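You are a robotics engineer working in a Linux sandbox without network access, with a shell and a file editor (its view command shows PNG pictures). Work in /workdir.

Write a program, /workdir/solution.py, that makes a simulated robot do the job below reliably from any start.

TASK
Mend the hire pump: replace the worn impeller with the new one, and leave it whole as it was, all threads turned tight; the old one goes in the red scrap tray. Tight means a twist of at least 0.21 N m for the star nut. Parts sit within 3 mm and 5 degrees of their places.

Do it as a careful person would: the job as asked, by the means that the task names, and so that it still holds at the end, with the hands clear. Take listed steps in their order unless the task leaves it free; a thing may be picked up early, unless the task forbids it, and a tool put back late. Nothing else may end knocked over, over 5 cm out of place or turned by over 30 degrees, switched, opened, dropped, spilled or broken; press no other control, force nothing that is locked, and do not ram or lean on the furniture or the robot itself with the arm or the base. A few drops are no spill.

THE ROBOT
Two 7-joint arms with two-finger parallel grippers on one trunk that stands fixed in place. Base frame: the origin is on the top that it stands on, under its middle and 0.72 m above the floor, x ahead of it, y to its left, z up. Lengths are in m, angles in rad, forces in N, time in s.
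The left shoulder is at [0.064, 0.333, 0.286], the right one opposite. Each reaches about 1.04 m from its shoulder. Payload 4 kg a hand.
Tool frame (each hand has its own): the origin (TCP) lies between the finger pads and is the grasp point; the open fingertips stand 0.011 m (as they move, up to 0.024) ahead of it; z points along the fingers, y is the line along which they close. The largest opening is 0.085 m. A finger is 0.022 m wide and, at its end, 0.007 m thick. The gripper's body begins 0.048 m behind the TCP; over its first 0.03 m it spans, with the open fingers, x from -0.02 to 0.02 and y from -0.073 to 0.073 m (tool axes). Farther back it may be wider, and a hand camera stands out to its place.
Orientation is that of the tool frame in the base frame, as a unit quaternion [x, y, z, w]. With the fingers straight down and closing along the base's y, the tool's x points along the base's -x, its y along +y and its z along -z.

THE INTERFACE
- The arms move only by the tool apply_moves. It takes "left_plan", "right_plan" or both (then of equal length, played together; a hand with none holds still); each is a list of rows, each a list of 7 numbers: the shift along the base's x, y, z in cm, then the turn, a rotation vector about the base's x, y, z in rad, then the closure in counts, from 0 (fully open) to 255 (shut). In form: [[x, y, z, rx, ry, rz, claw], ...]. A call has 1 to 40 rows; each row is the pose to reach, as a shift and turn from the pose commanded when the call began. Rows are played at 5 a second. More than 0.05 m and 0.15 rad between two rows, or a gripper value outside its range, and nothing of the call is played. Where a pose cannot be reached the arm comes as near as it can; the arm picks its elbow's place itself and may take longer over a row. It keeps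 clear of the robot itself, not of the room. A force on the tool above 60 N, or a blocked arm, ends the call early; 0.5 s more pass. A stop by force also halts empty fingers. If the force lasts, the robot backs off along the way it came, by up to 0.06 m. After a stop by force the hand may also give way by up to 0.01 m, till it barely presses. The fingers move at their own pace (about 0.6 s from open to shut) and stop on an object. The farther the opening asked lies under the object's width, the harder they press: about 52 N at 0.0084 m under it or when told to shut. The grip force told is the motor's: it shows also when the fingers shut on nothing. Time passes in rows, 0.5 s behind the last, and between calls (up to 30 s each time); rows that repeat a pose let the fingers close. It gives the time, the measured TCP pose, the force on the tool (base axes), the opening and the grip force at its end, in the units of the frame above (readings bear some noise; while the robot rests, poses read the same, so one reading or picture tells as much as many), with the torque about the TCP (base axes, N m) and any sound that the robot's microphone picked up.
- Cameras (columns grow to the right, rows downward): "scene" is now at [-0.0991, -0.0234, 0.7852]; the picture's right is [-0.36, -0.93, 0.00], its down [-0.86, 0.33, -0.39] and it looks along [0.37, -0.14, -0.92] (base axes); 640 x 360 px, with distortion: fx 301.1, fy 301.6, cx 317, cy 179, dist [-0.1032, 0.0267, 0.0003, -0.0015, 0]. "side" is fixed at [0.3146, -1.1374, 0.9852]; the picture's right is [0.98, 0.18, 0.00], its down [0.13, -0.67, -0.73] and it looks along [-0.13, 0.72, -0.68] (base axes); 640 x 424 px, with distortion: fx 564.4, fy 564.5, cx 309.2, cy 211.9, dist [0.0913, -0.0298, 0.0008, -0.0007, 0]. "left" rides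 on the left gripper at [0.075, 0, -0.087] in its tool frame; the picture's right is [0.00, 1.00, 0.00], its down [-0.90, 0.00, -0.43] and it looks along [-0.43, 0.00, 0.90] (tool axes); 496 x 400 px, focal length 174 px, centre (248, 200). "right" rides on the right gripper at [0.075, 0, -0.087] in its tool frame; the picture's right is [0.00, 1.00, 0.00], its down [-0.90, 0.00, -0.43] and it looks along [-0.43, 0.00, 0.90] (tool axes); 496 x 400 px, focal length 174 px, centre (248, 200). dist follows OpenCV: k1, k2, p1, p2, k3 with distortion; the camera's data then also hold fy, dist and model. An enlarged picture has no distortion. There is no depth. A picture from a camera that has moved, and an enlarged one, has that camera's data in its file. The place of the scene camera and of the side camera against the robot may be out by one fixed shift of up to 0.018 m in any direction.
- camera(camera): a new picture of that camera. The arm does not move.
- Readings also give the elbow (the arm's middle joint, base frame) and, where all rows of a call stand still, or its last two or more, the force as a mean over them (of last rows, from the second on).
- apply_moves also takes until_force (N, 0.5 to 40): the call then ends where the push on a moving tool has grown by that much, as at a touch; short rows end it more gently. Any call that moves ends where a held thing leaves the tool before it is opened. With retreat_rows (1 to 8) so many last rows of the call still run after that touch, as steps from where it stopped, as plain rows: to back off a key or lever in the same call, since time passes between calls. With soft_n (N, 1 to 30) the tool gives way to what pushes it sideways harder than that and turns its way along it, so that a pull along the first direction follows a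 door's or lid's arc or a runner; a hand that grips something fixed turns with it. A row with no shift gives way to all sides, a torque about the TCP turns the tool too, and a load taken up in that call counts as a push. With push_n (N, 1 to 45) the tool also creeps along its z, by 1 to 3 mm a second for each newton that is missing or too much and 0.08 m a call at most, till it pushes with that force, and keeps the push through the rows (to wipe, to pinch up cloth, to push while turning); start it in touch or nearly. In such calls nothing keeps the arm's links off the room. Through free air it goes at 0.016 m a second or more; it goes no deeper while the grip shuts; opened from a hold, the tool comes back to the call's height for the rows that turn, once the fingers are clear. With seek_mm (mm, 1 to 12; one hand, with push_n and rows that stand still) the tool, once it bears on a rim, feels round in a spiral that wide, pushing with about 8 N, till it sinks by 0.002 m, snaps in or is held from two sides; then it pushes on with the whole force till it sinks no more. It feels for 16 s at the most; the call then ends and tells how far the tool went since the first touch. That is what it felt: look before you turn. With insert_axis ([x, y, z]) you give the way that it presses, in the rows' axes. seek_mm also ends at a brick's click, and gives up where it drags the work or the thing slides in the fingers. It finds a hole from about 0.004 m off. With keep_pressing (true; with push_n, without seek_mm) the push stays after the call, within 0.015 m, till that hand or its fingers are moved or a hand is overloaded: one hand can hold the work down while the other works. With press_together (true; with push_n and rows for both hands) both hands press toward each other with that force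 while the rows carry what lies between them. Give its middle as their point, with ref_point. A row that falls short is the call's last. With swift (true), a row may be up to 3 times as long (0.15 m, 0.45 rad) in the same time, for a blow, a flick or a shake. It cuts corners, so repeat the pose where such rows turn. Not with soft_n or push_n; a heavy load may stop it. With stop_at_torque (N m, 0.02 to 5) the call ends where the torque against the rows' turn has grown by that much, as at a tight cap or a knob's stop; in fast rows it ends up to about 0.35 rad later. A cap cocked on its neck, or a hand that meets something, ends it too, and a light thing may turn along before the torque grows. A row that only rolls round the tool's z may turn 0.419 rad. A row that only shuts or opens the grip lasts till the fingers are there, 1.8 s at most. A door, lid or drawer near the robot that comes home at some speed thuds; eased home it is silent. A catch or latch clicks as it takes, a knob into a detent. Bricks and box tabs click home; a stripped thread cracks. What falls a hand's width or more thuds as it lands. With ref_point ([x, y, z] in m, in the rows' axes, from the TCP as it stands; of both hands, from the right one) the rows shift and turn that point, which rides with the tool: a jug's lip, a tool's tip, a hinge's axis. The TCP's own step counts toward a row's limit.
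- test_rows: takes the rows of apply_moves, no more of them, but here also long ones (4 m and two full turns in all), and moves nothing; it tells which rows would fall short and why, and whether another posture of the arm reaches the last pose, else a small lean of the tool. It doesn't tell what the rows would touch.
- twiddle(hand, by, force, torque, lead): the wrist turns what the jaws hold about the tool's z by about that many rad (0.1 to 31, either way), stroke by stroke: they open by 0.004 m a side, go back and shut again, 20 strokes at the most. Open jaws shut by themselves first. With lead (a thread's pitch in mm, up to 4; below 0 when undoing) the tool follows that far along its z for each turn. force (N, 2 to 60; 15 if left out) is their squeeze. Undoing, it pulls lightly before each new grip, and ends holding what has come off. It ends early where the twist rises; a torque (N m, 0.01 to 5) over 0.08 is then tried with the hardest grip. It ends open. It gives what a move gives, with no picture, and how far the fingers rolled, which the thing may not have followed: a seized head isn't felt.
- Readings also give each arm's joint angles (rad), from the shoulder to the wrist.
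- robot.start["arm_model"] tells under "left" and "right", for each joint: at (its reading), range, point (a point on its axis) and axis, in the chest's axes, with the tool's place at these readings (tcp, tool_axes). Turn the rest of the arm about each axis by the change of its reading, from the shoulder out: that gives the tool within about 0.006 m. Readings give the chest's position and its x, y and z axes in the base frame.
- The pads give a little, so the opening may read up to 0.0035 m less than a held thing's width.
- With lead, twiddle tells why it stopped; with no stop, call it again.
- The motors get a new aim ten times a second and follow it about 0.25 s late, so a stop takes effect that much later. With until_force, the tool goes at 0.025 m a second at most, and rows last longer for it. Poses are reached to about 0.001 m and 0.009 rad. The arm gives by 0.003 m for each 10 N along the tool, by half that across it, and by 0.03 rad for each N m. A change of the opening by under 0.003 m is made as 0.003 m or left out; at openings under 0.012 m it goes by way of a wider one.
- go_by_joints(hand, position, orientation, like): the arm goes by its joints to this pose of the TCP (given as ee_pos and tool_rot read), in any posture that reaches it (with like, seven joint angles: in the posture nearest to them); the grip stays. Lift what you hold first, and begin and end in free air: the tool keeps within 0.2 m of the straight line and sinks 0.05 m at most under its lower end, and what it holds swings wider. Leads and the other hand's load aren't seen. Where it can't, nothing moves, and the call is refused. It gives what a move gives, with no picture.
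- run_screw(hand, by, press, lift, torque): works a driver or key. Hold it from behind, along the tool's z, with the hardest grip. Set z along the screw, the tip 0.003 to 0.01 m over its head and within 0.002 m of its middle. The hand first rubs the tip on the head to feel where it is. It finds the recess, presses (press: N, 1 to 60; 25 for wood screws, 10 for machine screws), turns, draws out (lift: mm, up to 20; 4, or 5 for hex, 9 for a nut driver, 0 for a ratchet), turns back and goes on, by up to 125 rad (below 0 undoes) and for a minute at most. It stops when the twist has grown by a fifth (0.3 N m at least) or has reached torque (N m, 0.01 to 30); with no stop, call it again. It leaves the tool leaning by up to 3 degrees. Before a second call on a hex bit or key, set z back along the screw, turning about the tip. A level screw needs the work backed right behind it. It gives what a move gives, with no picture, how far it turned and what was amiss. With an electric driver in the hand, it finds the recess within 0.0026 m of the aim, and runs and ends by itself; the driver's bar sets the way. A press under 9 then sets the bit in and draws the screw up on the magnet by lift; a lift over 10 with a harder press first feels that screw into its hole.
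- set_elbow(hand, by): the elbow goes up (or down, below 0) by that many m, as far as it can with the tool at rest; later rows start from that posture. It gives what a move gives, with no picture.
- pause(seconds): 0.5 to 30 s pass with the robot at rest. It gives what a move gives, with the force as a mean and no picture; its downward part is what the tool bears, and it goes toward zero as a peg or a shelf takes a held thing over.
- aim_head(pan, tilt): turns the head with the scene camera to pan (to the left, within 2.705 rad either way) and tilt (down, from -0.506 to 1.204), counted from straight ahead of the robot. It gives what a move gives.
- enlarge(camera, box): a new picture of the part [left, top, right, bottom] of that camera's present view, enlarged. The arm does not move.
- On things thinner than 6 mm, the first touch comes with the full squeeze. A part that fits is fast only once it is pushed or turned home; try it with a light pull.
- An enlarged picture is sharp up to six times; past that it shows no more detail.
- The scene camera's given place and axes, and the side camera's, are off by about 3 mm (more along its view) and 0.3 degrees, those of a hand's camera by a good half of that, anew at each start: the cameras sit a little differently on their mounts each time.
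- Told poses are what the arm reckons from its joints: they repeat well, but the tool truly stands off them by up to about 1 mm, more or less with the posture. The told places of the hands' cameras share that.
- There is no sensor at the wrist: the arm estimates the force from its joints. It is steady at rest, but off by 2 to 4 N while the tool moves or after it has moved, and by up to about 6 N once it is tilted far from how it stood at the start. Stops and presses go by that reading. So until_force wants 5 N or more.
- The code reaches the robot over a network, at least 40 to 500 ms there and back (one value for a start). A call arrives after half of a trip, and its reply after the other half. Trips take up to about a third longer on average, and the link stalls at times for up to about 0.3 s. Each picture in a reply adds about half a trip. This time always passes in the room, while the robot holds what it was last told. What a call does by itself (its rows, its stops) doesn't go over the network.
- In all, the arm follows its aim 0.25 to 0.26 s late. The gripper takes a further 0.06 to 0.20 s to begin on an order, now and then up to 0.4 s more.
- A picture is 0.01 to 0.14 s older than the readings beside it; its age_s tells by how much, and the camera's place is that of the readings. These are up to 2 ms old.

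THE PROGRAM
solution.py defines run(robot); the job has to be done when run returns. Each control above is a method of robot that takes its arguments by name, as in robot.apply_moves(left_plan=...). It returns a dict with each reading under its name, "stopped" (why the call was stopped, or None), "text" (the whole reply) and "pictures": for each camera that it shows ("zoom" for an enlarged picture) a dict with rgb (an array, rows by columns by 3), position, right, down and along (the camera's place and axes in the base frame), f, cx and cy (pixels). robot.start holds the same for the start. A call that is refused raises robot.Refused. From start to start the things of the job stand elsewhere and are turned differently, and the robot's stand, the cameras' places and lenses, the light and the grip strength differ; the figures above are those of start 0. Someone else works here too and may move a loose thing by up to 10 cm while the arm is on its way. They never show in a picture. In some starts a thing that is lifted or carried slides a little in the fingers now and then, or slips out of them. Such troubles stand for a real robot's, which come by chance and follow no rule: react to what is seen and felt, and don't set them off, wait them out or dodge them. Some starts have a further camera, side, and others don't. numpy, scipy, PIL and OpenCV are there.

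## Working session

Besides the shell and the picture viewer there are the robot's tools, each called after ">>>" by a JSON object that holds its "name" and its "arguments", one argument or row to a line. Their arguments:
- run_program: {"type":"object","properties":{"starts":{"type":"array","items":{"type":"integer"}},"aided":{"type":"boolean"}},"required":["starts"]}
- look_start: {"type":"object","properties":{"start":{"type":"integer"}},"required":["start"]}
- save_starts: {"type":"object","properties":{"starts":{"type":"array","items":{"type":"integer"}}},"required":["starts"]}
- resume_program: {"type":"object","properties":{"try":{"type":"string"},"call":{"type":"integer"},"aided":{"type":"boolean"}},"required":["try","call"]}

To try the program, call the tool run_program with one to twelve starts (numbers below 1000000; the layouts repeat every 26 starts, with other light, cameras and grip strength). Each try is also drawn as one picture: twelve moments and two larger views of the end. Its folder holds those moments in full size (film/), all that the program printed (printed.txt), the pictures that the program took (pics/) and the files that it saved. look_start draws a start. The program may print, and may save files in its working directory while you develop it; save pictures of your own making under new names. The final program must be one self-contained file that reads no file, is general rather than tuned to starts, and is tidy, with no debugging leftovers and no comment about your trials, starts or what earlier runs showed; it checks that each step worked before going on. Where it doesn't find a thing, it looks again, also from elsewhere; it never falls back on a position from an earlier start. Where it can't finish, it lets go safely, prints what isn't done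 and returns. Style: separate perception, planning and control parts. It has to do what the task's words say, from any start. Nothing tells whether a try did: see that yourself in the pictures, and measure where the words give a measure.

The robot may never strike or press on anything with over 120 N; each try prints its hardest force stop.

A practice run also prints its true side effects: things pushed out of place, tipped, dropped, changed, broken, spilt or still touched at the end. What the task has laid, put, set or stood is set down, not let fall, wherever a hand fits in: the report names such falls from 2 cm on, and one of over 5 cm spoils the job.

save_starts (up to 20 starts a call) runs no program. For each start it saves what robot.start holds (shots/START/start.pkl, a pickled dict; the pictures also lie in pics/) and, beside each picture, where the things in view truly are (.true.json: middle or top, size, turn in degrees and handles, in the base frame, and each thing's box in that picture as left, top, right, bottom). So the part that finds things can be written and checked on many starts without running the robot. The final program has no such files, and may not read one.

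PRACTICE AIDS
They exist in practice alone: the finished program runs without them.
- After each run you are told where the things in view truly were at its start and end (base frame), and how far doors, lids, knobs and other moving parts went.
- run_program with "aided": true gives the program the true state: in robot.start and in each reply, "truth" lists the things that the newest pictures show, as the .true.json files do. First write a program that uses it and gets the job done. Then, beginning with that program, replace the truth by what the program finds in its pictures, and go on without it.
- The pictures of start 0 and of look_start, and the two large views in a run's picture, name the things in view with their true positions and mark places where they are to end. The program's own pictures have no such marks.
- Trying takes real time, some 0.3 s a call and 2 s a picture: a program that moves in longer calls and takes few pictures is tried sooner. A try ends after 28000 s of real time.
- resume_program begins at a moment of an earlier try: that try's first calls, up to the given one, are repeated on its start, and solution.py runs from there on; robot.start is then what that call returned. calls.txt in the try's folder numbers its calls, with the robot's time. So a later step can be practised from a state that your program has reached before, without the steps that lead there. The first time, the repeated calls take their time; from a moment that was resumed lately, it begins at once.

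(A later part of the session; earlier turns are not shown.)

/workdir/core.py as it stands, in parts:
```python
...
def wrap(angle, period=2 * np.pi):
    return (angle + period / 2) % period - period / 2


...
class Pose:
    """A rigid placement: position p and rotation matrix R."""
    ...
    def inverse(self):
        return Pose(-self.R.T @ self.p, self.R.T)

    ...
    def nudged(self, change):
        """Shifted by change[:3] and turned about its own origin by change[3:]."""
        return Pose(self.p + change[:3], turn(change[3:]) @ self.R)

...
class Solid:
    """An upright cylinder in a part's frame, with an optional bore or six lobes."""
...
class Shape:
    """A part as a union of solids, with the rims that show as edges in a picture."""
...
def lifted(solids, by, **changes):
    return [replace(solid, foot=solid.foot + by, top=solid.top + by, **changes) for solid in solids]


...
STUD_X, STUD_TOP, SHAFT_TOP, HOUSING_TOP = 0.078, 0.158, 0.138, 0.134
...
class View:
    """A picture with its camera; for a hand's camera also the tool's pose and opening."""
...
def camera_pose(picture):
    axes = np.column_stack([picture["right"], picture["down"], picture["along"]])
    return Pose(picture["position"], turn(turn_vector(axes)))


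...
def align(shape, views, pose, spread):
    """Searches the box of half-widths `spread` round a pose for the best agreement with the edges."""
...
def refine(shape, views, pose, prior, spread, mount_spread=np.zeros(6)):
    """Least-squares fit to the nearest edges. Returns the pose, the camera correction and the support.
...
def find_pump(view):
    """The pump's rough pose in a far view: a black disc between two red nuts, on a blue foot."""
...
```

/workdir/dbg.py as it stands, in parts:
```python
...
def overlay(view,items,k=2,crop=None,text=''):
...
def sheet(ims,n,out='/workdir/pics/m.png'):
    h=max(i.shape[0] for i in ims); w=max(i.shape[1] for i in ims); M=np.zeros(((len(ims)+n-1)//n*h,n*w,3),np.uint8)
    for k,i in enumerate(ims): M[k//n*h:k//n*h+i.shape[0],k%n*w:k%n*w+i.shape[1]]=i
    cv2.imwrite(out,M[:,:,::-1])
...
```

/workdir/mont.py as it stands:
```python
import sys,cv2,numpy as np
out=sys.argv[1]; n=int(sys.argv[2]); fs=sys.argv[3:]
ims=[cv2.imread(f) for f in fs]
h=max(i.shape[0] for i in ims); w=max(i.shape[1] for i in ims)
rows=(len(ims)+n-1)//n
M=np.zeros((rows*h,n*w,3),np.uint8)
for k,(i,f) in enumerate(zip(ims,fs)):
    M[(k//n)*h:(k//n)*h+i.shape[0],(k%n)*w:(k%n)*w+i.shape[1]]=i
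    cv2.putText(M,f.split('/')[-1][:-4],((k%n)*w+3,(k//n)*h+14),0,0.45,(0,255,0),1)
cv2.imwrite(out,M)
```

>>> {"name": "run_program", "arguments": {
  "starts": [0,1,2,3,4,5,6,7,8,9,10,12],
  "aided": true
}}

```text
start 0: the program ran to its end; ended at 45 s after 35 calls; force stops 0; side effects: none; picture: runs/017_start0/film.png
truly, at the start (base frame, m): wear plate middle [0.19, -0.2, 0.146], turned 90.0 degrees; strainer middle [0.19, -0.2, 0.163], turned 90.0 degrees; new impeller middle [0.144, 0.054, 0.018], turned 106.0 degrees; star nut middle [0.19, -0.278, 0.155], turned 90.0 degrees; star nut middle [0.19, -0.122, 0.155], turned 90.0 degrees; scrap top [0.2, -0.45, 0.004], turned 90.0 degrees; red scrap tray middle [0.2, -0.45, 0.015], turned 90.0 degrees
truly, at the end (base frame, m): wear plate middle [0.19, -0.2, 0.146], turned 90.0 degrees; strainer middle [0.19, -0.2, 0.163], turned 90.0 degrees; new impeller middle [0.144, 0.054, 0.018], turned 106.0 degrees; star nut middle [0.19, -0.278, 0.155], turned 90.0 degrees; star nut middle [0.19, -0.122, 0.155], turned 90.0 degrees; scrap top [0.2, -0.45, 0.004], turned 90.0 degrees; red scrap tray middle [0.2, -0.45, 0.015], turned 90.0 degrees
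e [ 1.34  0.11  1.5  -2.59  3.64  0.58] [ 0.98  0.1  -0.23  1.45  0.02  1.59 -1.52]
e [0.5  0.3  0.   5.62 2.9  0.37] [ 1.06  0.65 -0.66  0.87  0.38  1.72  1.28]
every row is in reach
e [-0.35  0.35  0.2   0.58  3.96  4.22] [ 0.94  0.74 -0.77  1.07  0.49  1.5   1.83]
every row is in reach
e [-0.62 -0.88  0.4   1.05 -1.7  -3.62] [ 1.03  0.59 -0.46  1.29  0.26  1.32  0.54]
every row is in reach
e [-0.37 -0.19 -0.3   0.    0.    2.41] [ 1.28  0.54 -0.15  1.26  0.08  1.35 -0.8 ]
every row is in reach
e [ 0.25 -0.13 -0.6   1.85  0.75 -0.45] [ 1.46  0.64  0.17  1.14 -0.1   1.37 -2.07]
e [ 0.35  0.07 -0.4   1.85  0.75 -0.45] [ 1.46  0.64  0.17  1.14 -0.1   1.37 -2.07]
e [-0.05 -0.23  0.2   0.    0.   -0.45] [ 1.46  0.64  0.17  1.14 -0.1   1.37 -2.07]
e [-0.05 -0.23  0.1   1.85  0.75 -3.06] [ 1.46  0.64  0.17  1.14 -0.1   1.37 -2.07]
e [-0.85  0.27  0.6   0.    0.   -2.31] [ 1.44  0.64  0.18  0.73 -0.11  1.78 -2.09]
clock 44.8 real 38.697166204452515

start 1: the program ran to its end; ended at 53 s after 35 calls; force stops 0; side effects: none; picture: runs/017_start1/film.png
truly, at the start (base frame, m): wear plate middle [0.19, -0.2, 0.146], turned 90.0 degrees; strainer middle [0.19, -0.2, 0.163], turned 90.0 degrees; new impeller middle [0.155, 0.025, 0.018], turned -147.0 degrees; star nut middle [0.19, -0.278, 0.155], turned 90.0 degrees; star nut middle [0.19, -0.122, 0.155], turned 90.0 degrees; scrap top [0.2, -0.45, 0.004], turned 90.0 degrees; red scrap tray middle [0.2, -0.45, 0.015], turned 90.0 degrees
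truly, at the end (base frame, m): wear plate middle [0.19, -0.2, 0.146], turned 90.0 degrees; strainer middle [0.19, -0.2, 0.163], turned 90.0 degrees; new impeller middle [0.155, 0.025, 0.018], turned -147.0 degrees; star nut middle [0.19, -0.278, 0.155], turned 90.0 degrees; star nut middle [0.19, -0.122, 0.155], turned 90.0 degrees; scrap top [0.2, -0.45, 0.004], turned 90.0 degrees; leaflet middle [-0.163, -0.154, 0.133], turned 91.0 degrees; red scrap tray middle [0.2, -0.45, 0.015], turned 90.0 degrees
e [ 0.64  1.01  0.    4.25 -1.4   1.06] [ 0.78  0.12 -0.49  1.45  0.06  1.59 -1.56]
e [-0.5  -0.5   0.6   2.57 -3.66  3.96] [ 0.99  0.73 -0.96  0.86  0.6   1.78  1.17]
every row is in reach
e [ 0.35 -0.31  0.2   0.6   3.95 -2.07] [ 0.86  0.84 -1.06  1.06  0.7   1.58  1.72]
every row is in reach
e [ 0.37 -0.72 -0.1   1.7   1.04  0.98] [ 0.9   0.67 -0.77  1.27  0.46  1.38  0.4 ]
every row is in reach
e [-0.08  0.32  0.2  -1.27  2.53  1.57] [ 1.12  0.58 -0.45  1.24  0.24  1.37 -0.92]
every row is in reach
e [-0.2  -0.09  0.3   2.98  3.34 -2.02] [ 1.33  0.65 -0.1   1.13  0.06  1.37 -2.18]
e [-0.3  -0.09  0.1   2.98  3.34 -5.74] [ 1.33  0.65 -0.1   1.13  0.06  1.37 -2.18]
e [-0.3  -0.09  0.1   2.98  3.34 -5.74] [ 1.33  0.65 -0.1   1.13  0.06  1.37 -2.18]
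e [ 0.6  -0.39 -0.2  -2.24 -5.2   3.18] [ 1.34  0.64 -0.1   1.13  0.06  1.36 -2.19]
e [-0.6   0.21  0.7  -4.84 -4.08  3.18] [ 1.36  0.64 -0.08  0.72  0.05  1.78 -2.17]
clock 52.6 real 44.036951541900635

start 2: the program ran to its end; ended at 46 s after 35 calls; force stops 0; side effects: none; picture: runs/017_start2/film.png
truly, at the start (base frame, m): wear plate middle [0.19, -0.2, 0.146], turned 90.0 degrees; strainer middle [0.19, -0.2, 0.163], turned 90.0 degrees; new impeller middle [0.148, 0.067, 0.018], turned -72.0 degrees; star nut middle [0.19, -0.278, 0.155], turned 90.0 degrees; star nut middle [0.19, -0.122, 0.155], turned 90.0 degrees; scrap top [0.2, -0.45, 0.004], turned 90.0 degrees; red scrap tray middle [0.2, -0.45, 0.015], turned 90.0 degrees
truly, at the end (base frame, m): wear plate middle [0.19, -0.2, 0.146], turned 90.0 degrees; strainer middle [0.19, -0.2, 0.163], turned 90.0 degrees; new impeller middle [0.148, 0.067, 0.018], turned -72.0 degrees; star nut middle [0.19, -0.278, 0.155], turned 90.0 degrees; star nut middle [0.19, -0.122, 0.155], turned 90.0 degrees; scrap top [0.2, -0.45, 0.004], turned 90.0 degrees; red scrap tray middle [0.2, -0.45, 0.015], turned 90.0 degrees
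e [-0.76 -0.49 -0.2  -1.98 -0.31  2.45] [ 0.9   0.1  -0.33  1.46  0.03  1.58 -1.54]
e [-0.2   0.4   0.2   3.95  0.62  2.3 ] [ 1.02  0.68 -0.78  0.87  0.46  1.74  1.24]
every row is in reach
e [-0.36  0.15  0.    0.58  3.96  0.22] [ 0.9   0.78 -0.89  1.07  0.57  1.53  1.78]
every row is in reach
e [-0.02  0.12 -0.2   0.41 -4.45  1.84] [ 0.97  0.62 -0.59  1.29  0.34  1.33  0.48]
every row is in reach
e [ 0.43  0.51  0.5   1.9  -0.62  0.47] [ 1.22  0.55 -0.27  1.25  0.14  1.36 -0.84]
every row is in reach
e [-0.25  0.07 -0.9  -1.5   3.71 -0.5 ] [ 1.41  0.64  0.07  1.14 -0.04  1.36 -2.12]
e [-0.05  0.27  0.5  -1.5   3.71 -2.35] [ 1.41  0.64  0.07  1.14 -0.04  1.36 -2.11]
e [-0.05  0.27  0.5  -1.5   3.71 -2.35] [ 1.41  0.64  0.07  1.14 -0.04  1.36 -2.11]
e [-0.05  0.27  0.4  -1.5   3.71 -2.35] [ 1.41  0.64  0.07  1.14 -0.04  1.36 -2.11]
e [-0.15 -0.13 -0.1   3.35 -2.96 -0.5 ] [ 1.4   0.64  0.07  0.72 -0.04  1.78 -2.12]
clock 45.7 real 37.72099447250366

start 3: the program ran to its end; ended at 41 s after 33 calls; force stops 0; side effects: none; picture: runs/017_start3/film.png
truly, at the start (base frame, m): wear plate middle [0.382, 0.028, 0.146], turned 135.0 degrees; strainer middle [0.382, 0.028, 0.163], turned 135.0 degrees; new impeller middle [0.204, 0.199, 0.018], turned 94.0 degrees; star nut middle [0.437, -0.027, 0.155], turned 135.0 degrees; star nut middle [0.327, 0.083, 0.155], turned 135.0 degrees; scrap top [0.566, -0.141, 0.004], turned 135.0 degrees; leaflet middle [0.261, -0.219, 0.133], turned 139.0 degrees; red scrap tray middle [0.566, -0.141, 0.015], turned 135.0 degrees
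truly, at the end (base frame, m): wear plate middle [0.382, 0.028, 0.146], turned 135.0 degrees; strainer middle [0.382, 0.028, 0.163], turned 135.0 degrees; new impeller middle [0.204, 0.199, 0.018], turned 94.0 degrees; star nut middle [0.437, -0.027, 0.155], turned 135.0 degrees; star nut middle [0.327, 0.083, 0.155], turned 135.0 degrees; scrap top [0.566, -0.141, 0.004], turned 135.0 degrees; leaflet middle [0.261, -0.219, 0.133], turned 139.0 degrees; red scrap tray middle [0.566, -0.141, 0.015], turned 135.0 degrees; marker pen middle [0.24, -0.764, 0.009], turned -30.0 degrees
e [ 0.1  -0.1  -0.4   2.74  3.54  1.09] [ 0.48  0.33 -0.38  1.32  0.12  1.52  1.39]
every row is in reach
e [-0.19  0.33 -0.4  -0.3   1.98  2.37] [ 0.36  0.42 -0.48  1.5   0.2   1.27  1.98]
every row is in reach
e [-0.53 -0.06  0.5   0.    0.    0.09] [ 0.54  0.32 -0.21  1.68  0.07  1.16  0.68]
every row is in reach
e [0.37 0.05 0.1  2.04 1.95 0.91] [ 0.83  0.29  0.06  1.64 -0.02  1.22 -0.73]
every row is in reach
e [ 0.02  0.1   0.2   1.56  1.25 -1.24] [ 1.02  0.39  0.31  1.56 -0.13  1.2  -2.03]
e [-0.08  0.2   0.2   1.56  1.25 -2.49] [ 1.01  0.39  0.31  1.56 -0.13  1.2  -2.03]
e [ 0.02  0.2   0.2   1.56  1.25 -2.49] [ 1.01  0.39  0.31  1.56 -0.13  1.2  -2.03]
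e [ 0.02  0.2   0.2   1.56  1.25 -2.49] [ 1.01  0.39  0.31  1.56 -0.13  1.2  -2.03]
e [-0.18 -0.5   0.1  -2.81  0.3  -2.49] [ 1.01  0.34  0.32  1.23 -0.1   1.59 -2.06]
clock 41.1 real 36.35573959350586

start 4: the program ran to its end; ended at 54 s after 35 calls; force stops 0; side effects: none; picture: runs/017_start4/film.png
truly, at the start (base frame, m): wear plate middle [0.19, -0.2, 0.146], turned 90.0 degrees; strainer middle [0.19, -0.2, 0.163], turned 90.0 degrees; new impeller middle [0.235, 0.097, 0.018], turned -10.0 degrees; star nut middle [0.19, -0.278, 0.155], turned 90.0 degrees; star nut middle [0.19, -0.122, 0.155], turned 90.0 degrees; scrap top [0.2, -0.45, 0.004], turned 90.0 degrees
truly, at the end (base frame, m): wear plate middle [0.19, -0.2, 0.146], turned 90.0 degrees; strainer middle [0.19, -0.2, 0.163], turned 90.0 degrees; new impeller middle [0.235, 0.097, 0.018], turned -10.0 degrees; star nut middle [0.19, -0.278, 0.155], turned 90.0 degrees; star nut middle [0.19, -0.122, 0.155], turned 90.0 degrees; scrap top [0.2, -0.45, 0.004], turned 90.0 degrees; red scrap tray middle [0.2, -0.45, 0.015], turned 90.0 degrees
e [0.44 1.11 0.   1.98 0.3  0.63] [ 0.72  0.13 -0.55  1.44  0.07  1.59 -1.57]
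e [-0.   -0.5   0.8   5.93  0.92  0.82] [ 0.97  0.77 -1.05  0.83  0.67  1.81  1.15]
every row is in reach
e [-0.73 -0.08 -0.3   2.56  3.67 -3.54] [ 0.85  0.89 -1.17  1.03  0.79  1.63  1.68]
every row is in reach
e [ 0.62  0.35  0.    2.11 -3.4  -2.9 ] [ 0.84  0.72 -0.91  1.26  0.56  1.42  0.33]
every row is in reach
e [ 0.08  0.55  0.4   1.28 -2.52  1.04] [ 1.06  0.61 -0.58  1.22  0.33  1.4  -0.98]
every row is in reach
e [-0.3  -0.18  0.2   4.82  4.1   4.58] [ 1.27  0.67 -0.21  1.1   0.13  1.39 -2.24]
e [-0.1  -0.28  0.2  -2.21 -5.21  1.97] [ 1.27  0.67 -0.21  1.11  0.14  1.38 -2.24]
e [ 0.4  -0.18 -0.3  -2.21 -5.21  1.97] [ 1.27  0.67 -0.21  1.11  0.14  1.38 -2.24]
e [ 0.4  -0.08 -0.3   2.96  3.35  1.97] [ 1.27  0.67 -0.21  1.1   0.13  1.39 -2.23]
e [-0.3  -0.98 -1.2   2.96  3.35  1.97] [ 1.31  0.68 -0.19  0.67  0.12  1.81 -2.2 ]
clock 53.7 real 43.86166548728943

start 5: the program ran to its end; ended at 53 s after 35 calls; force stops 0; side effects: none; picture: runs/017_start5/film.png
truly, at the start (base frame, m): wear plate middle [0.19, -0.2, 0.146], turned 90.0 degrees; strainer middle [0.19, -0.2, 0.163], turned 90.0 degrees; new impeller middle [0.179, 0.1, 0.018], turned 112.0 degrees; star nut middle [0.19, -0.278, 0.155], turned 90.0 degrees; star nut middle [0.19, -0.122, 0.155], turned 90.0 degrees; scrap top [0.2, -0.45, 0.004], turned 90.0 degrees
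truly, at the end (base frame, m): wear plate middle [0.19, -0.2, 0.146], turned 90.0 degrees; strainer middle [0.19, -0.2, 0.163], turned 90.0 degrees; new impeller middle [0.179, 0.1, 0.018], turned 112.0 degrees; star nut middle [0.19, -0.278, 0.155], turned 90.0 degrees; star nut middle [0.19, -0.122, 0.155], turned 90.0 degrees; scrap top [0.2, -0.45, 0.004], turned 90.0 degrees; red scrap tray middle [0.2, -0.45, 0.015], turned 90.0 degrees; leaflet middle [-0.197, -0.233, 0.133], turned 87.0 degrees
e [-0.46 -0.79  0.1   1.68  2.27  1.07] [ 0.64  0.17 -0.68  1.42  0.1   1.6  -1.61]
e [ 0.3  -0.1   0.4  -1.67 -2.28 -0.19] [ 0.97  0.8  -1.13  0.81  0.74  1.84  1.12]
every row is in reach
e [ 0.59  0.31  0.   -1.68  2.27 -4.56] [ 0.84  0.93 -1.24  1.01  0.86  1.67  1.66]
every row is in reach
e [-0.16  0.59  0.4  -1.7  -1.05  7.25] [ 0.82  0.76 -1.    1.24  0.62  1.45  0.28]
every row is in reach
e [-0.07 -0.12  0.5  -3.17  3.15 -0.45] [ 1.03  0.65 -0.67  1.2   0.38  1.42 -1.01]
every row is in reach
e [ 0.26 -0.45 -0.9   1.11  2.6  -1.4 ] [ 1.22  0.7  -0.33  1.07  0.21  1.41 -2.27]
e [ 0.26 -0.25 -0.6   0.36  4.46 -4.  ] [ 1.22  0.7  -0.33  1.07  0.21  1.41 -2.27]
e [-0.64  0.25  0.4   0.36  4.46 -4.  ] [ 1.22  0.69 -0.33  1.07  0.2   1.41 -2.27]
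e [ 0.96 -0.05  0.3   2.24 -5.56  2.31] [ 1.23  0.69 -0.32  1.07  0.21  1.41 -2.28]
e [ -0.44   0.75 -25.4   -0.36  -4.45   2.31] [ 1.27  0.68 -0.3   0.76  0.2   1.72 -2.24]
clock 52.9 real 43.41934871673584

start 6: the program ran to its end; ended at 52 s after 35 calls; force stops 0; side effects: none; picture: runs/017_start6/film.png
truly, at the start (base frame, m): wear plate middle [0.19, -0.1, 0.146], turned 90.0 degrees; strainer middle [0.19, -0.1, 0.163], turned 90.0 degrees; new impeller middle [0.105, 0.181, 0.018], turned 21.0 degrees; star nut middle [0.19, -0.178, 0.155], turned 90.0 degrees; star nut middle [0.19, -0.022, 0.155], turned 90.0 degrees; scrap top [0.2, -0.35, 0.004], turned 90.0 degrees
truly, at the end (base frame, m): wear plate middle [0.19, -0.1, 0.146], turned 90.0 degrees; strainer middle [0.19, -0.1, 0.163], turned 90.0 degrees; new impeller middle [0.105, 0.181, 0.018], turned 21.0 degrees; star nut middle [0.19, -0.178, 0.155], turned 90.0 degrees; star nut middle [0.19, -0.022, 0.155], turned 90.0 degrees; scrap top [0.2, -0.35, 0.004], turned 90.0 degrees; red scrap tray middle [0.2, -0.35, 0.015], turned 90.0 degrees
e [ 1.14  0.51  0.1  -1.94 -0.47  5.49] [ 0.93 -0.1  -0.08  1.66 -0.01  1.59 -1.48]
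e [ 0.7  -0.5  -0.3  -1.59 -2.34 -4.66] [ 1.    0.36 -0.39  1.27  0.14  1.53  1.39]
every row is in reach
e [ 0.52 -0.48  0.5   0.66  5.96 -1.44] [ 0.9   0.46 -0.47  1.44  0.2   1.3   1.98]
every row is in reach
e [ 0.2  -0.35  0.2  -1.11  1.66 -1.68] [ 1.09  0.35 -0.16  1.63  0.06  1.17  0.69]
every row is in reach
e [-0.59 -0.25  0.7  -1.37  2.47  5.63] [ 1.35  0.32  0.06  1.59 -0.02  1.23 -0.73]
every row is in reach
e [-1.06 -0.37  0.4  -0.81  1.83 -3.38] [ 1.55  0.43  0.36  1.51 -0.16  1.23 -2.01]
e [-0.16 -0.57  0.3  -0.81  1.83 -1.55] [ 1.55  0.43  0.36  1.51 -0.16  1.23 -2.  ]
e [-0.06  0.43 -0.7  -0.81  1.83 -1.55] [ 1.55  0.43  0.36  1.51 -0.16  1.23 -2.  ]
e [-0.06  0.43 -0.7  -0.81  1.83 -1.55] [ 1.55  0.43  0.36  1.51 -0.16  1.23 -2.  ]
e [ 0.04  0.73  0.5  -0.81  1.83 -1.55] [ 1.53  0.38  0.36  1.17 -0.13  1.62 -2.04]
clock 51.7 real 42.80981802940369

start 7: the program ran to its end; ended at 48 s after 35 calls; force stops 0; side effects: none; picture: runs/017_start7/film.png
truly, at the start (base frame, m): wear plate middle [0.417, -0.007, 0.146], turned 135.0 degrees; strainer middle [0.417, -0.007, 0.163], turned 135.0 degrees; new impeller middle [0.305, 0.192, 0.018], turned -113.0 degrees; star nut middle [0.472, -0.062, 0.155], turned 135.0 degrees; star nut middle [0.362, 0.048, 0.155], turned 135.0 degrees; scrap top [0.601, -0.177, 0.004], turned 135.0 degrees; leaflet middle [0.288, -0.259, 0.133], turned 137.0 degrees
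truly, at the end (base frame, m): wear plate middle [0.417, -0.007, 0.146], turned 135.0 degrees; strainer middle [0.417, -0.007, 0.163], turned 135.0 degrees; new impeller middle [0.305, 0.192, 0.018], turned -113.0 degrees; star nut middle [0.472, -0.062, 0.155], turned 135.0 degrees; star nut middle [0.362, 0.048, 0.155], turned 135.0 degrees; scrap top [0.601, -0.177, 0.004], turned 135.0 degrees; leaflet middle [0.288, -0.259, 0.133], turned 137.0 degrees; red scrap tray middle [0.601, -0.177, 0.015], turned 135.0 degrees
e [ 0.81  0.55  0.1   3.66  1.61 -1.81] [ 0.18 -0.04 -0.45  1.59 -0.02  1.59 -1.46]
e [ 0.6  -0.5   0.3   1.84  5.35 -0.13] [ 0.28  0.57 -0.89  1.09  0.44  1.66  1.18]
every row is in reach
e [ 0.03  0.46  0.3   1.67  2.29 -4.23] [ 0.16  0.7  -1.02  1.28  0.59  1.47  1.71]
every row is in reach
e [ 0.25  0.29  0.3   1.51 -1.31  1.36] [ 0.26  0.52 -0.68  1.48  0.34  1.26  0.45]
every row is in reach
e [-0.22 -0.26 -0.9  -2.06 -3.97  0.06] [ 0.53  0.44 -0.37  1.45  0.16  1.28 -0.88]
every row is in reach
e [-0.56  0.08 -0.2   1.55  1.26 -2.53] [ 0.76  0.52 -0.03  1.35  0.02  1.27 -2.16]
e [-0.56  0.28 -0.1   1.55  1.26 -5.34] [ 0.76  0.52 -0.03  1.35  0.02  1.27 -2.16]
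e [0.24 0.08 0.   1.55 1.26 3.1 ] [ 0.76  0.52 -0.03  1.35  0.02  1.28 -2.16]
e [ 0.24  0.18 -0.1   1.55  1.26  3.1 ] [ 0.76  0.52 -0.03  1.35  0.02  1.28 -2.16]
e [-0.16 -0.62  0.6   0.    0.    3.1 ] [ 0.78  0.48 -0.01  0.99  0.01  1.67 -2.16]
clock 48.2 real 40.99093770980835

start 8: the program ran to its end; ended at 57 s after 35 calls; force stops 0; side effects: none; picture: runs/017_start8/film.png
truly, at the start (base frame, m): wear plate middle [0.417, -0.007, 0.146], turned 135.0 degrees; strainer middle [0.417, -0.007, 0.163], turned 135.0 degrees; new impeller middle [0.286, 0.159, 0.018], turned 90.0 degrees; star nut middle [0.472, -0.062, 0.155], turned 135.0 degrees; star nut middle [0.362, 0.048, 0.155], turned 135.0 degrees; scrap top [0.601, -0.177, 0.004], turned 135.0 degrees; leaflet middle [0.242, -0.185, 0.133], turned 147.0 degrees; red scrap tray middle [0.601, -0.177, 0.015], turned 135.0 degrees
truly, at the end (base frame, m): wear plate middle [0.417, -0.007, 0.146], turned 135.0 degrees; strainer middle [0.417, -0.007, 0.163], turned 135.0 degrees; new impeller middle [0.286, 0.159, 0.018], turned 90.0 degrees; star nut middle [0.472, -0.062, 0.155], turned 135.0 degrees; star nut middle [0.362, 0.048, 0.155], turned 135.0 degrees; scrap top [0.601, -0.177, 0.004], turned 135.0 degrees; leaflet middle [0.242, -0.185, 0.133], turned 147.0 degrees; red scrap tray middle [0.601, -0.177, 0.015], turned 135.0 degrees
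e [1.06 0.42 0.   0.   0.   2.2 ] [ 0.34 -0.04 -0.33  1.6  -0.01  1.58 -1.47]
e [-0.2   0.6   0.2   2.72  3.55 -7.13] [ 0.38  0.51 -0.65  1.11  0.3   1.62  1.28]
every row is in reach
e [-0.18  0.27 -0.1   1.36  4.26 -0.13] [ 0.26  0.62 -0.77  1.29  0.42  1.4   1.83]
every row is in reach
e [-0.06 -0.71 -0.2   2.82  0.2  -2.62] [ 0.41  0.47 -0.44  1.48  0.21  1.24  0.56]
every row is in reach
e [-0.02 -0.17 -0.6   0.03  2.    6.21] [ 0.68  0.42 -0.13  1.45  0.06  1.28 -0.79]
every row is in reach
e [-0.15 -0.32 -0.1   0.29  2.82 -1.12] [ 0.89  0.52  0.18  1.35 -0.09  1.28 -2.07]
e [-0.25 -0.02  0.2   3.1   2.53 -1.12] [ 0.89  0.52  0.18  1.35 -0.09  1.28 -2.07]
e [-0.25 -0.02  0.2   3.1   2.53 -1.12] [ 0.89  0.52  0.18  1.35 -0.09  1.28 -2.07]
e [-0.25 -0.02  0.2   3.1   2.53 -1.12] [ 0.89  0.52  0.18  1.35 -0.09  1.28 -2.07]
e [-0.65 -0.02 -0.5  -1.55 -1.26  0.43] [ 0.88  0.48  0.19  1.   -0.09  1.67 -2.09]
clock 55.9 real 45.1210618019104

start 9: the program ran to its end; ended at 42 s after 33 calls; force stops 0; side effects: none; picture: runs/017_start9/film.png
truly, at the start (base frame, m): wear plate middle [0.11, -0.1, 0.146], turned -90.0 degrees; strainer middle [0.11, -0.1, 0.163], turned -90.0 degrees; new impeller middle [0.257, -0.352, 0.018], turned -111.0 degrees; star nut middle [0.11, -0.022, 0.155], turned -90.0 degrees; star nut middle [0.11, -0.178, 0.155], turned -90.0 degrees; scrap top [0.1, 0.15, 0.004], turned -90.0 degrees; leaflet middle [0.462, -0.217, 0.133], turned -85.0 degrees
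truly, at the end (base frame, m): wear plate middle [0.11, -0.1, 0.146], turned -90.0 degrees; strainer middle [0.11, -0.1, 0.163], turned -90.0 degrees; new impeller middle [0.257, -0.352, 0.018], turned -111.0 degrees; star nut middle [0.11, -0.022, 0.155], turned -90.0 degrees; star nut middle [0.11, -0.178, 0.155], turned -90.0 degrees; scrap top [0.1, 0.15, 0.004], turned -90.0 degrees
e [-0.6   0.1  -0.1   1.81  2.17  1.74] [ 1.24  0.3  -0.31  1.35  0.09  1.51  1.42]
every row is in reach
e [-0.12  0.26 -0.2  -1.96  0.41 -5.5 ] [ 1.13  0.39 -0.39  1.52  0.15  1.25  2.03]
every row is in reach
e [ 0.25 -0.06 -0.1  -0.94  1.76  0.26] [ 1.29  0.3  -0.15  1.7   0.05  1.15  0.7 ]
every row is in reach
e [ 0.16  0.05 -0.1   1.48  3.71 -0.79] [ 1.56  0.27  0.08  1.66 -0.03  1.21 -0.72]
every row is in reach
e [-0.05 -0.46 -0.2   3.8   1.26  1.98] [ 1.76  0.39  0.35  1.58 -0.14  1.2  -2.02]
e [ 0.05 -0.36  0.    3.8   1.26  0.08] [ 1.76  0.39  0.35  1.58 -0.14  1.2  -2.02]
e [ 0.05 -0.36 -0.1   3.8   1.26  0.08] [ 1.76  0.39  0.35  1.58 -0.14  1.2  -2.02]
e [ 0.05 -0.36 -0.1   3.8   1.26  0.08] [ 1.76  0.39  0.35  1.58 -0.14  1.2  -2.02]
e [ 0.55  0.64  0.3  -7.59 -2.52  0.08] [ 1.75  0.32  0.35  1.25 -0.1   1.58 -2.06]
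clock 42.0 real 36.63182330131531

start 10: the program ran to its end; ended at 42 s after 33 calls; force stops 0; side effects: none; picture: runs/017_start10/film.png
truly, at the start (base frame, m): wear plate middle [0.11, -0.1, 0.146], turned -90.0 degrees; strainer middle [0.11, -0.1, 0.163], turned -90.0 degrees; new impeller middle [0.215, -0.294, 0.018], turned 119.0 degrees; star nut middle [0.11, -0.022, 0.155], turned -90.0 degrees; star nut middle [0.11, -0.178, 0.155], turned -90.0 degrees; scrap top [0.1, 0.15, 0.004], turned -90.0 degrees; leaflet middle [0.503, -0.016, 0.133], turned -81.0 degrees
truly, at the end (base frame, m): wear plate middle [0.11, -0.1, 0.146], turned -90.0 degrees; strainer middle [0.11, -0.1, 0.163], turned -90.0 degrees; new impeller middle [0.215, -0.294, 0.018], turned 119.0 degrees; star nut middle [0.11, -0.022, 0.155], turned -90.0 degrees; star nut middle [0.11, -0.178, 0.155], turned -90.0 degrees; scrap top [0.1, 0.15, 0.004], turned -90.0 degrees
e [ 0.6  -0.3  -0.4   2.16 -1.83  1.46] [ 1.19  0.34 -0.42  1.31  0.14  1.52  1.38]
every row is in reach
e [-0.43 -0.41  0.3   2.81  3.48 -2.42] [ 1.06  0.44 -0.54  1.49  0.23  1.28  1.96]
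every row is in reach
e [-0.04  0.01  0.6   0.93 -1.77 -1.96] [ 1.25  0.33 -0.24  1.67  0.08  1.16  0.67]
every row is in reach
e [ 0.34 -0.09  0.2  -0.76 -1.85  1.5 ] [ 1.5   0.29 -0.03  1.63  0.01  1.22 -0.76]
every row is in reach
e [-0.08  0.26 -0.7   2.52 -1.29  5.  ] [ 1.71  0.4   0.26  1.55 -0.1   1.2  -2.06]
e [ 0.02 -0.04  0.1   0.    0.    3.1 ] [ 1.71  0.4   0.26  1.55 -0.1   1.2  -2.06]
e [0.02 0.06 0.   0.   0.   3.1 ] [ 1.71  0.4   0.26  1.55 -0.1   1.2  -2.06]
e [ 0.02  0.06 -0.1   0.    0.   -5.13] [ 1.7   0.4   0.25  1.55 -0.1   1.2  -2.05]
e [-0.68  0.06  0.2  -1.9  -0.62 -5.13] [ 1.72  0.34  0.29  1.22 -0.1   1.59 -2.06]
clock 42.0 real 34.18758034706116

start 12: the program ran to its end; ended at 47 s after 35 calls; force stops 0; side effects: none; picture: runs/017_start12/film.png
truly, at the start (base frame, m): wear plate middle [0.19, 0.0, 0.146], turned 90.0 degrees; strainer middle [0.19, 0.0, 0.163], turned 90.0 degrees; new impeller middle [0.012, 0.201, 0.018], turned -110.0 degrees; star nut middle [0.19, -0.078, 0.155], turned 90.0 degrees; star nut middle [0.19, 0.078, 0.155], turned 90.0 degrees; scrap top [0.2, -0.25, 0.004], turned 90.0 degrees; red scrap tray middle [0.2, -0.25, 0.015], turned 90.0 degrees
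truly, at the end (base frame, m): wear plate middle [0.19, 0.0, 0.146], turned 90.0 degrees; strainer middle [0.19, 0.0, 0.163], turned 90.0 degrees; new impeller middle [0.012, 0.201, 0.018], turned -110.0 degrees; star nut middle [0.19, -0.078, 0.155], turned 90.0 degrees; star nut middle [0.19, 0.078, 0.155], turned 90.0 degrees; scrap top [0.2, -0.25, 0.004], turned 90.0 degrees; red scrap tray middle [0.2, -0.25, 0.015], turned 90.0 degrees
e [0.46 0.69 1.3  1.97 0.32 0.73] [ 1.11  0.63 -0.55  0.74  0.33  1.83  1.33]
e [ 0.6   0.8   0.7  -3.42 -2.87 -1.51] [ 0.66  0.11 -0.57  1.59  0.06  1.46  1.44]
every row is in reach
e [-0.05  0.6   0.    4.12  1.74  4.27] [ 0.59  0.23 -0.62  1.77  0.14  1.19  2.02]
every row is in reach
e [ 0.2  -0.75 -0.6  -2.8   0.42  7.36] [ 0.71  0.13 -0.44  1.93  0.06  1.09  0.69]
every row is in reach
e [-0.68  0.16 -0.9   2.88  3.42 -2.48] [ 0.89  0.11 -0.37  1.88  0.04  1.16 -0.8 ]
every row is in reach
e [ 0.28 -0.49 -0.4  -2.68  0.89  2.82] [ 1.05  0.21 -0.22  1.83  0.05  1.11 -2.22]
e [ 0.18 -0.29 -0.6  -3.58  2.68 -1.65] [ 1.05  0.21 -0.22  1.83  0.05  1.11 -2.22]
e [ 0.08 -0.29  0.4  -3.58  2.68 -1.65] [ 1.05  0.2  -0.22  1.83  0.05  1.11 -2.22]
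e [ 0.08 -0.29  0.3  -3.58  2.68 -1.65] [ 1.05  0.2  -0.22  1.83  0.05  1.11 -2.22]
e [-1.12  0.61  0.6   0.   -4.47  1.04] [ 1.05  0.12 -0.23  1.49  0.03  1.52 -2.21]
clock 47.3 real 41.143245458602905
```

```bash
cd /workdir; ls -la --time-style=full-iso runs/017_start*/survey.pkl | awk '{print $7,$9}'; tail -5 runs/017_start5/calls.txt; python3 - <<'E'
import pickle,numpy as np
r=pickle.load(open('runs/017_start5/survey.pkl','rb'))
for c,x in r[-3:]:
    print(c,[(k,p['position']) for k,p in x['pictures'].items()],x['readings']['left_ee_pos']); 
print(x['readings']['text'])
print([ (c,list(x['pictures'])) for c,x in r])
E
python3 mont.py pics/m.png 4 $(ls runs/017_start3/pics/*.png | grep -v zoom)
```

```text
11:30:29.830714095 runs/017_start0/survey.pkl
11:30:36.734450714 runs/017_start1/survey.pkl
11:29:59.865512638 runs/017_start10/survey.pkl
11:30:06.422664640 runs/017_start12/survey.pkl
11:30:13.145513123 runs/017_start2/survey.pkl
11:30:15.013513191 runs/017_start3/survey.pkl
11:30:09.262764791 runs/017_start4/survey.pkl
11:30:32.269972260 runs/017_start5/survey.pkl
11:30:08.209512943 runs/017_start6/survey.pkl
11:30:19.269513347 runs/017_start7/survey.pkl
11:30:23.309513495 runs/017_start8/survey.pkl
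11:30:29.513513721 runs/017_start9/survey.pkl
31 49.6 s apply_moves
32 50.6 s apply_moves
33 51.5 s apply_moves
34 52.9 s apply_moves
35 53.1 s camera
camera [('left', array([ 0.2229, -0.1784,  0.3358]))] [0.1676, -0.2302, 0.2491]
enlarge [('zoom', array([ 0.223 , -0.1784,  0.3359]))] [0.1676, -0.2302, 0.2491]
camera [('left', array([ 0.2214, -0.1774,  0.4414]))] [0.1669, -0.229, 0.3546]
clock: 52.9
left_ee_pos: [0.1669, -0.229, 0.3546]
left_tool_rot: [0.928, 0.374, 0.002, 0.001]
left_force: [0.8, -0.3, 0.2]
left_moment: [0.1, 0.04, 0.18]
left_width: 0.0851
left_gripper_force: 0.1
left_joint angles: [1.269, 0.679, -0.304, 0.756, 0.195, 1.724, -2.243]
left_elbow: [0.1438, 0.081, 0.6141]
left hand out of reach, approached as far as the arm can: row 3 (row 3: the arm would meet the other arm; short by 0.026 m and 0.0 rad)
right_ee_pos: [0.2999, -0.6001, 0.4202]
right_tool_rot: [0.912, -0.41, -0.001, -0.001]
right_force: [-0.4, 1.9, -0.2]
right_moment: [-0.25, -0.15, -0.05]
right_width: 0.0851
right_gripper_force: 0.0
right_joint angles: [0.133, 0.194, 1.237, 1.398, -0.185, 1.681, 0.236]
right_elbow: [0.1482, -0.3279, 0.6981]
left joints allow a turn about the tool's z of: [1.92, -0.349]
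chest position: [0.0001, 0.0001, 0.2857]
chest axes: [[1.0, 0.0, 0.0], [0.0, 1.0, 0.0], [0.0, 0.0, 1.0]]
head pan, tilt: [-0.627, 1.201]
[('start', ['scene', 'right', 'left', 'side']), ('camera', ['scene']), ('camera', ['scene']), ('camera', ['scene']), ('camera', ['left']), ('camera', ['left']), ('camera', ['left']), ('enlarge', ['zoom']), ('camera', ['left']), ('enlarge', ['zoom']), ('camera', ['left']), ('enlarge', ['zoom']), ('camera', ['left']), ('enlarge', ['zoom']), ('camera', ['left'])]
```

View /workdir/pics/m.png

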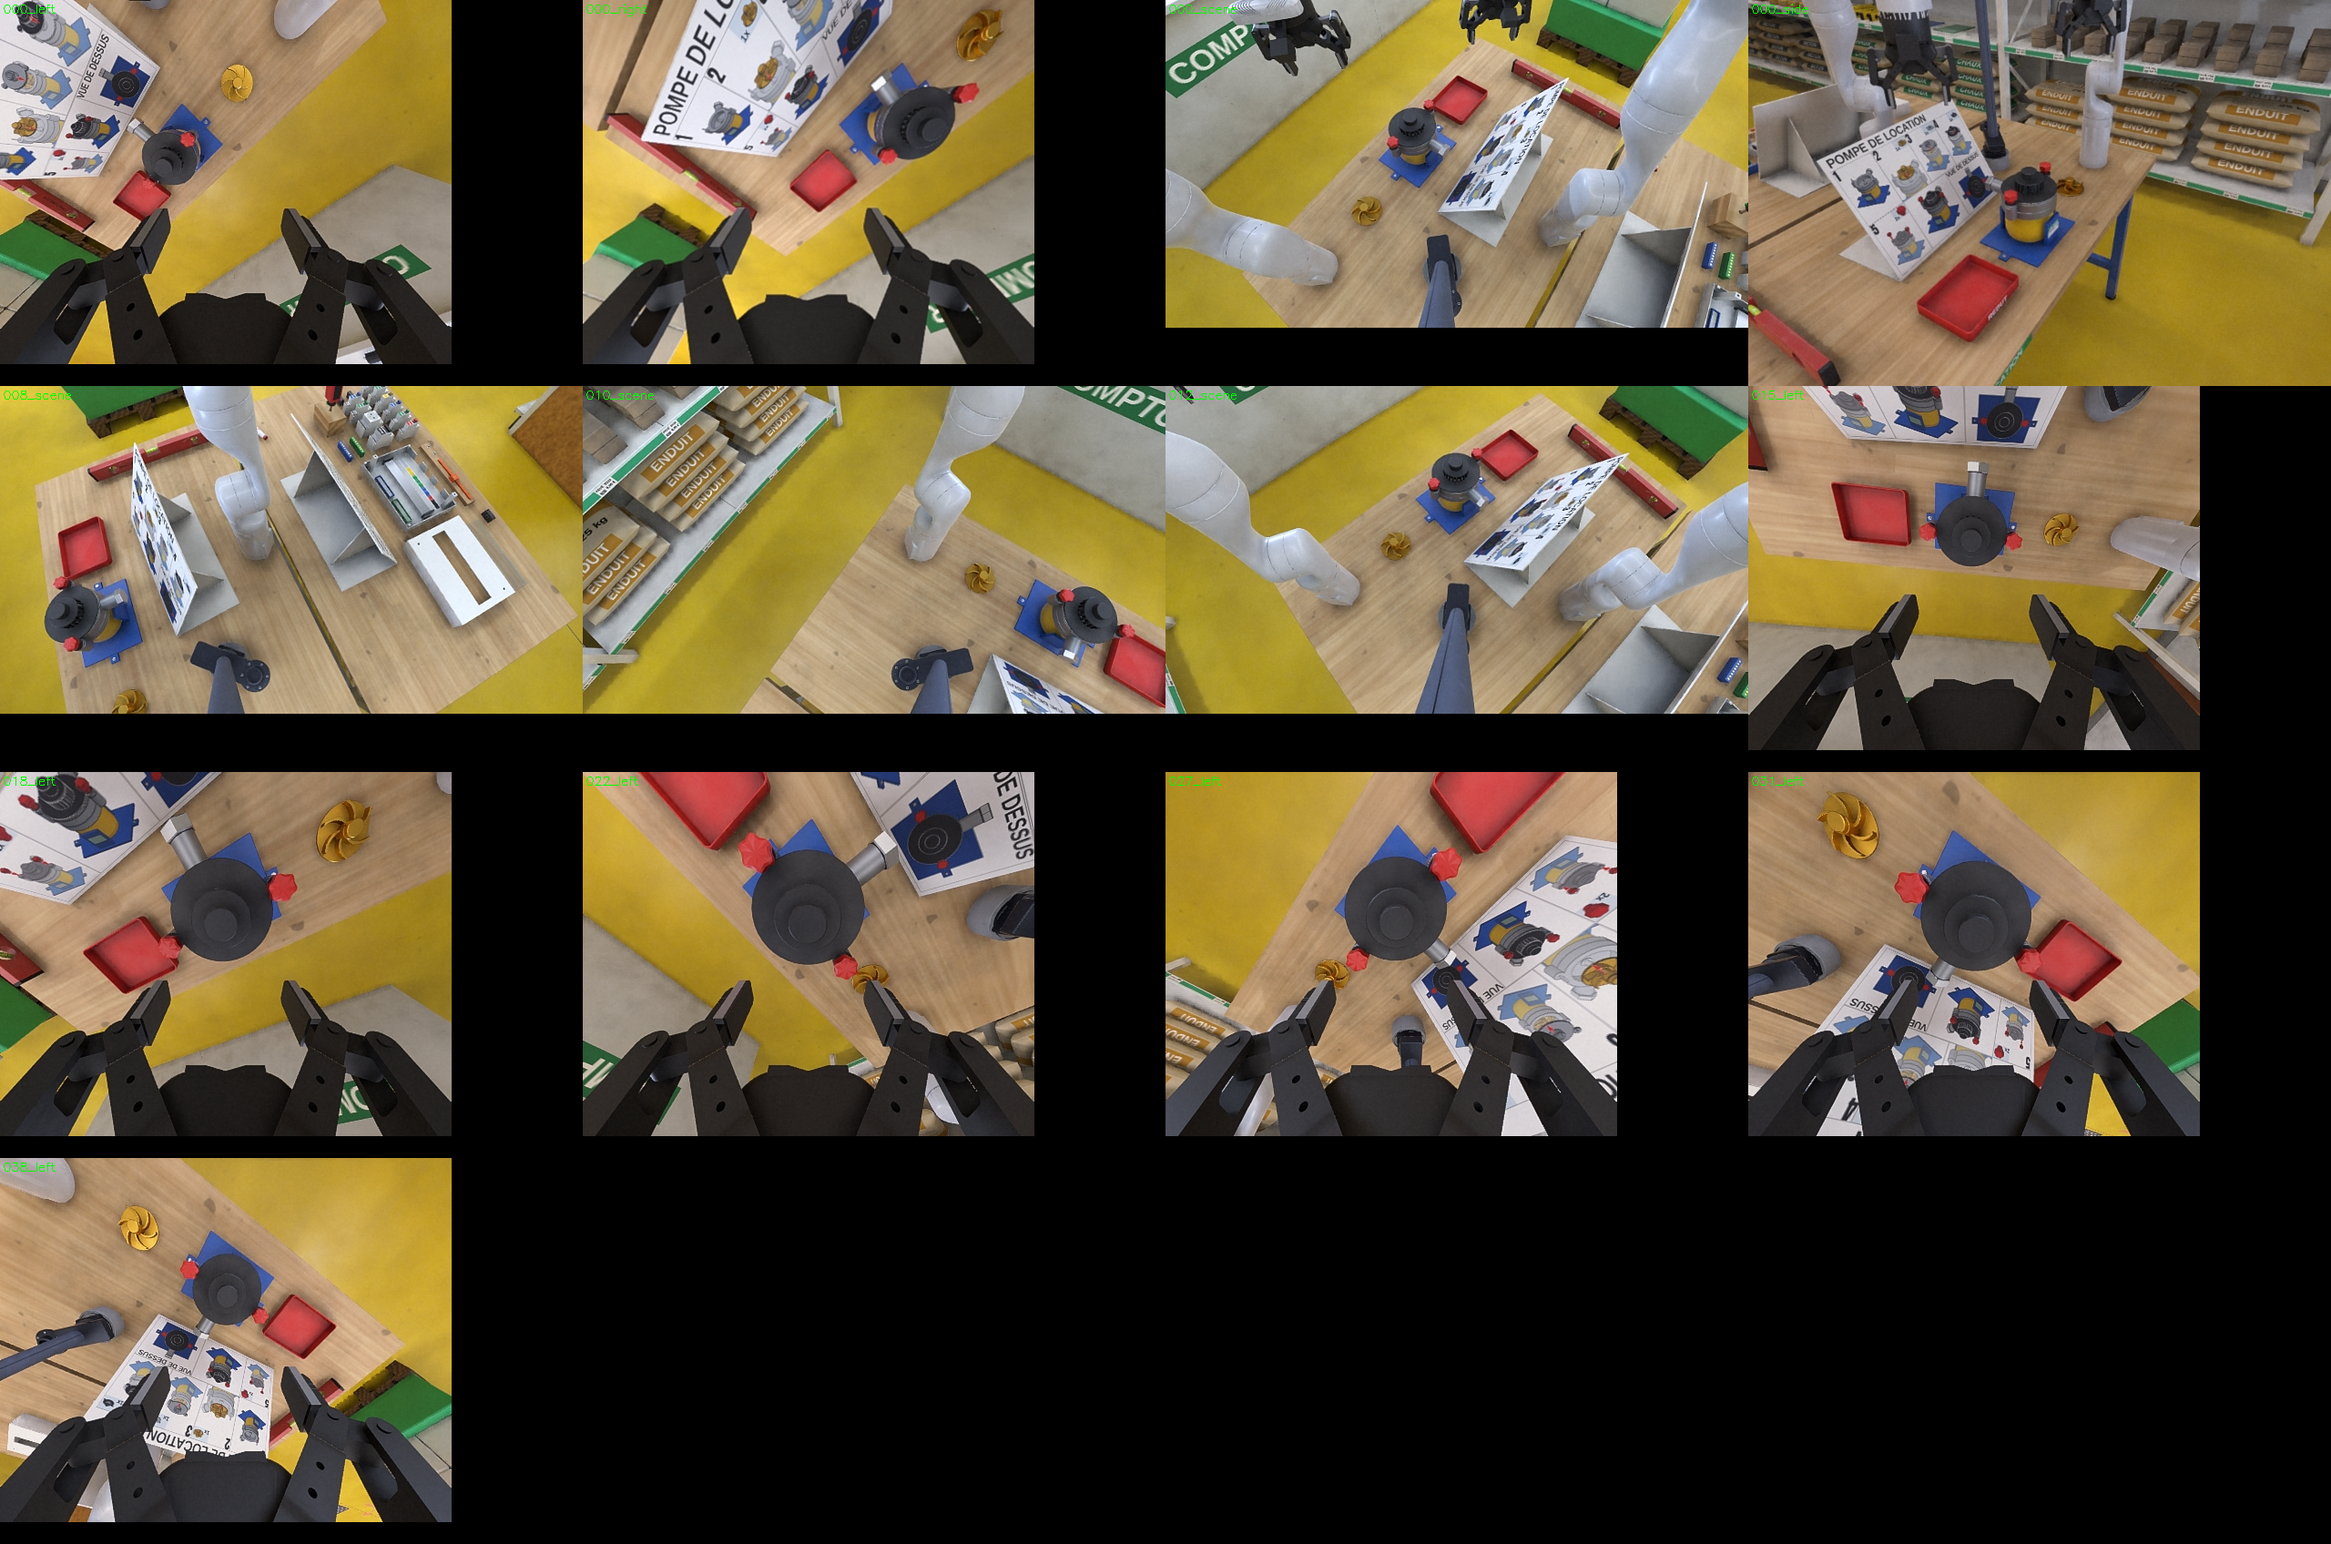

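```bash
cd /workdir; cat >> dbg.py <<'E'
def survey(s,run='017'):
    rec=pickle.load(open(f'/workdir/runs/{run}_start{s}/survey.pkl','rb')); st=rec[0][1]
    tool=lambda r,h:Pose(r[h+'_ee_pos'],Rotation.from_quat(r[h+'_tool_rot']).as_matrix())
    mounts={h:tool(st,h).inverse()@camera_pose(st['pictures'][h]) for h in('left','right')}
    out=[]; T={}
    for c,x in rec:
        rd=x.get('readings',x)
        for t in x.get('truth',[]): T[t['name']]=t
        for k,p in x['pictures'].items():
            h='left' if k=='zoom' else k
            v=View(p,camera_pose(p)@mounts[h].inverse(),rd[h+'_width']) if h in mounts else View(p)
            v.kind=k; v.first=c=='start'; v.readings=rd; out.append(v)
    return st,out,T
SURVEYS=[0,1,2,3,4,5,6,7,8,9,10,12]
E
cat > t3.py <<'E'
from dbg import *
from scipy.optimize import minimize
def shape(R=.068,re=.014,rc=.035,zc=.030,rk=.019,zt=.004):
    S=[Solid(R,0,zt),*[Solid(re,0,zt,x) for x in(-STUD_X,STUD_X)],Solid(rc,zt,zc,rims='top'),Solid(rk,zc,.048,rims='top')]
    return Shape(*lifted(S,0.139),*[Solid(.0168,.153,.167,x,rims='none') for x in(-STUD_X,STUD_X)],*[Solid(.009,.1436,.153,x,rims='none') for x in(-STUD_X,STUD_X)])
sh=shape(); ims=[]; data=[]
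for s in SURVEYS:
    st,V,T=survey(s); Z=[v for v in V if v.kind=='zoom']
    g=find_pump(V[0]); t=T['strainer']
    ps_=[align(sh,[v],g,[.018,.018,.002,0,0,.08]) for v in Z]
    g=ps_[0].nudged(np.array([*(np.mean([p.p for p in ps_],0)-ps_[0].p)[:2],-ps_[0].p[2],0,0,0]))
    p,c,sup=refine(sh,Z,g,g,np.array([.01,.01,0,0,0,.1]),np.array([.002]*3+[.004]*3))
    single=[refine(sh,[v],p,p,np.array([.01,.01,.01,0,0,.1]))[0] for v in Z]
    print(s,'err',np.round((p.p[:2]-t['centre'][:2])*1000,2),round(np.degrees(wrap(p.yaw-np.radians(t['yaw']),np.pi)),2),'corr',np.round(c*1000,2),round(sup,2),'resid',np.round(np.abs([q.p-p.p for q in single]).max(0)*1000,2))
    data.append((Z,p))
    if s in(3,12): ims+=[overlay(v,[(sh,p)],k=1.5) for v in Z[:2]]
sheet(ims,2)
E
python3 t3.py
```

```text
0 err [-0.42 -0.19] -1.55 corr [-0.2   0.06 -2.67 -5.12  1.34  1.15] 0.67 resid [0.22 0.12 0.24]
1 err [ 0.03 -0.82] -0.56 corr [  0.01  -0.57  -1.35 -12.18   5.78   3.15] 0.39 resid [0.2  0.86 0.65]
2 err [ 0.26 -0.7 ] -1.69 corr [-0.01  0.03  1.02 -8.68  1.08  0.81] 0.28 resid [1.31 1.66 0.52]
3 err [-0.58  0.93] 0.25 corr [ 0.26  1.78  0.15 13.01 -1.77 -1.08] 0.66 resid [0.1  0.25 0.12]
4 err [0.14 0.24] -0.96 corr [ -0.02  -1.46  -1.55 -15.17   2.58   1.22] 0.35 resid [0.3  0.45 1.41]
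5 err [0.01 0.28] -2.76 corr [ 0.39  2.9  -2.32 14.6  -1.58 -0.88] 0.53 resid [0.49 0.37 0.65]
6 err [-0.13  0.18] -5.34 corr [ 0.08 -0.22 -0.6  -3.79 -2.76 -1.16] 0.66 resid [0.12 0.07 0.17]
7 err [-1.01 -0.36] 3.61 corr [-0.01  0.11 -0.99 -6.64 -4.53 -2.38] 0.33 resid [1.12 1.33 0.45]
8 err [-0.28  0.29] 3.83 corr [ 1.03 -0.32  1.4  -0.66 -2.07 -0.85] 0.71 resid [0.06 0.16 0.28]
9 err [-0.03 -0.06] -5.52 corr [-0.82 -0.22 -1.55 -2.46 -0.6  -0.99] 0.7 resid [0.18 0.06 0.23]
10 err [ 1.45 -0.17] -3.24 corr [-0.22 -0.71 -2.63 -5.96 -0.86 -0.66] 0.72 resid [0.09 0.11 0.18]
12 err [-0.7   0.81] 3.45 corr [-0.13  0.8  -1.89  1.41 -7.28 -2.34] 0.58 resid [0.39 0.25 0.42]
```

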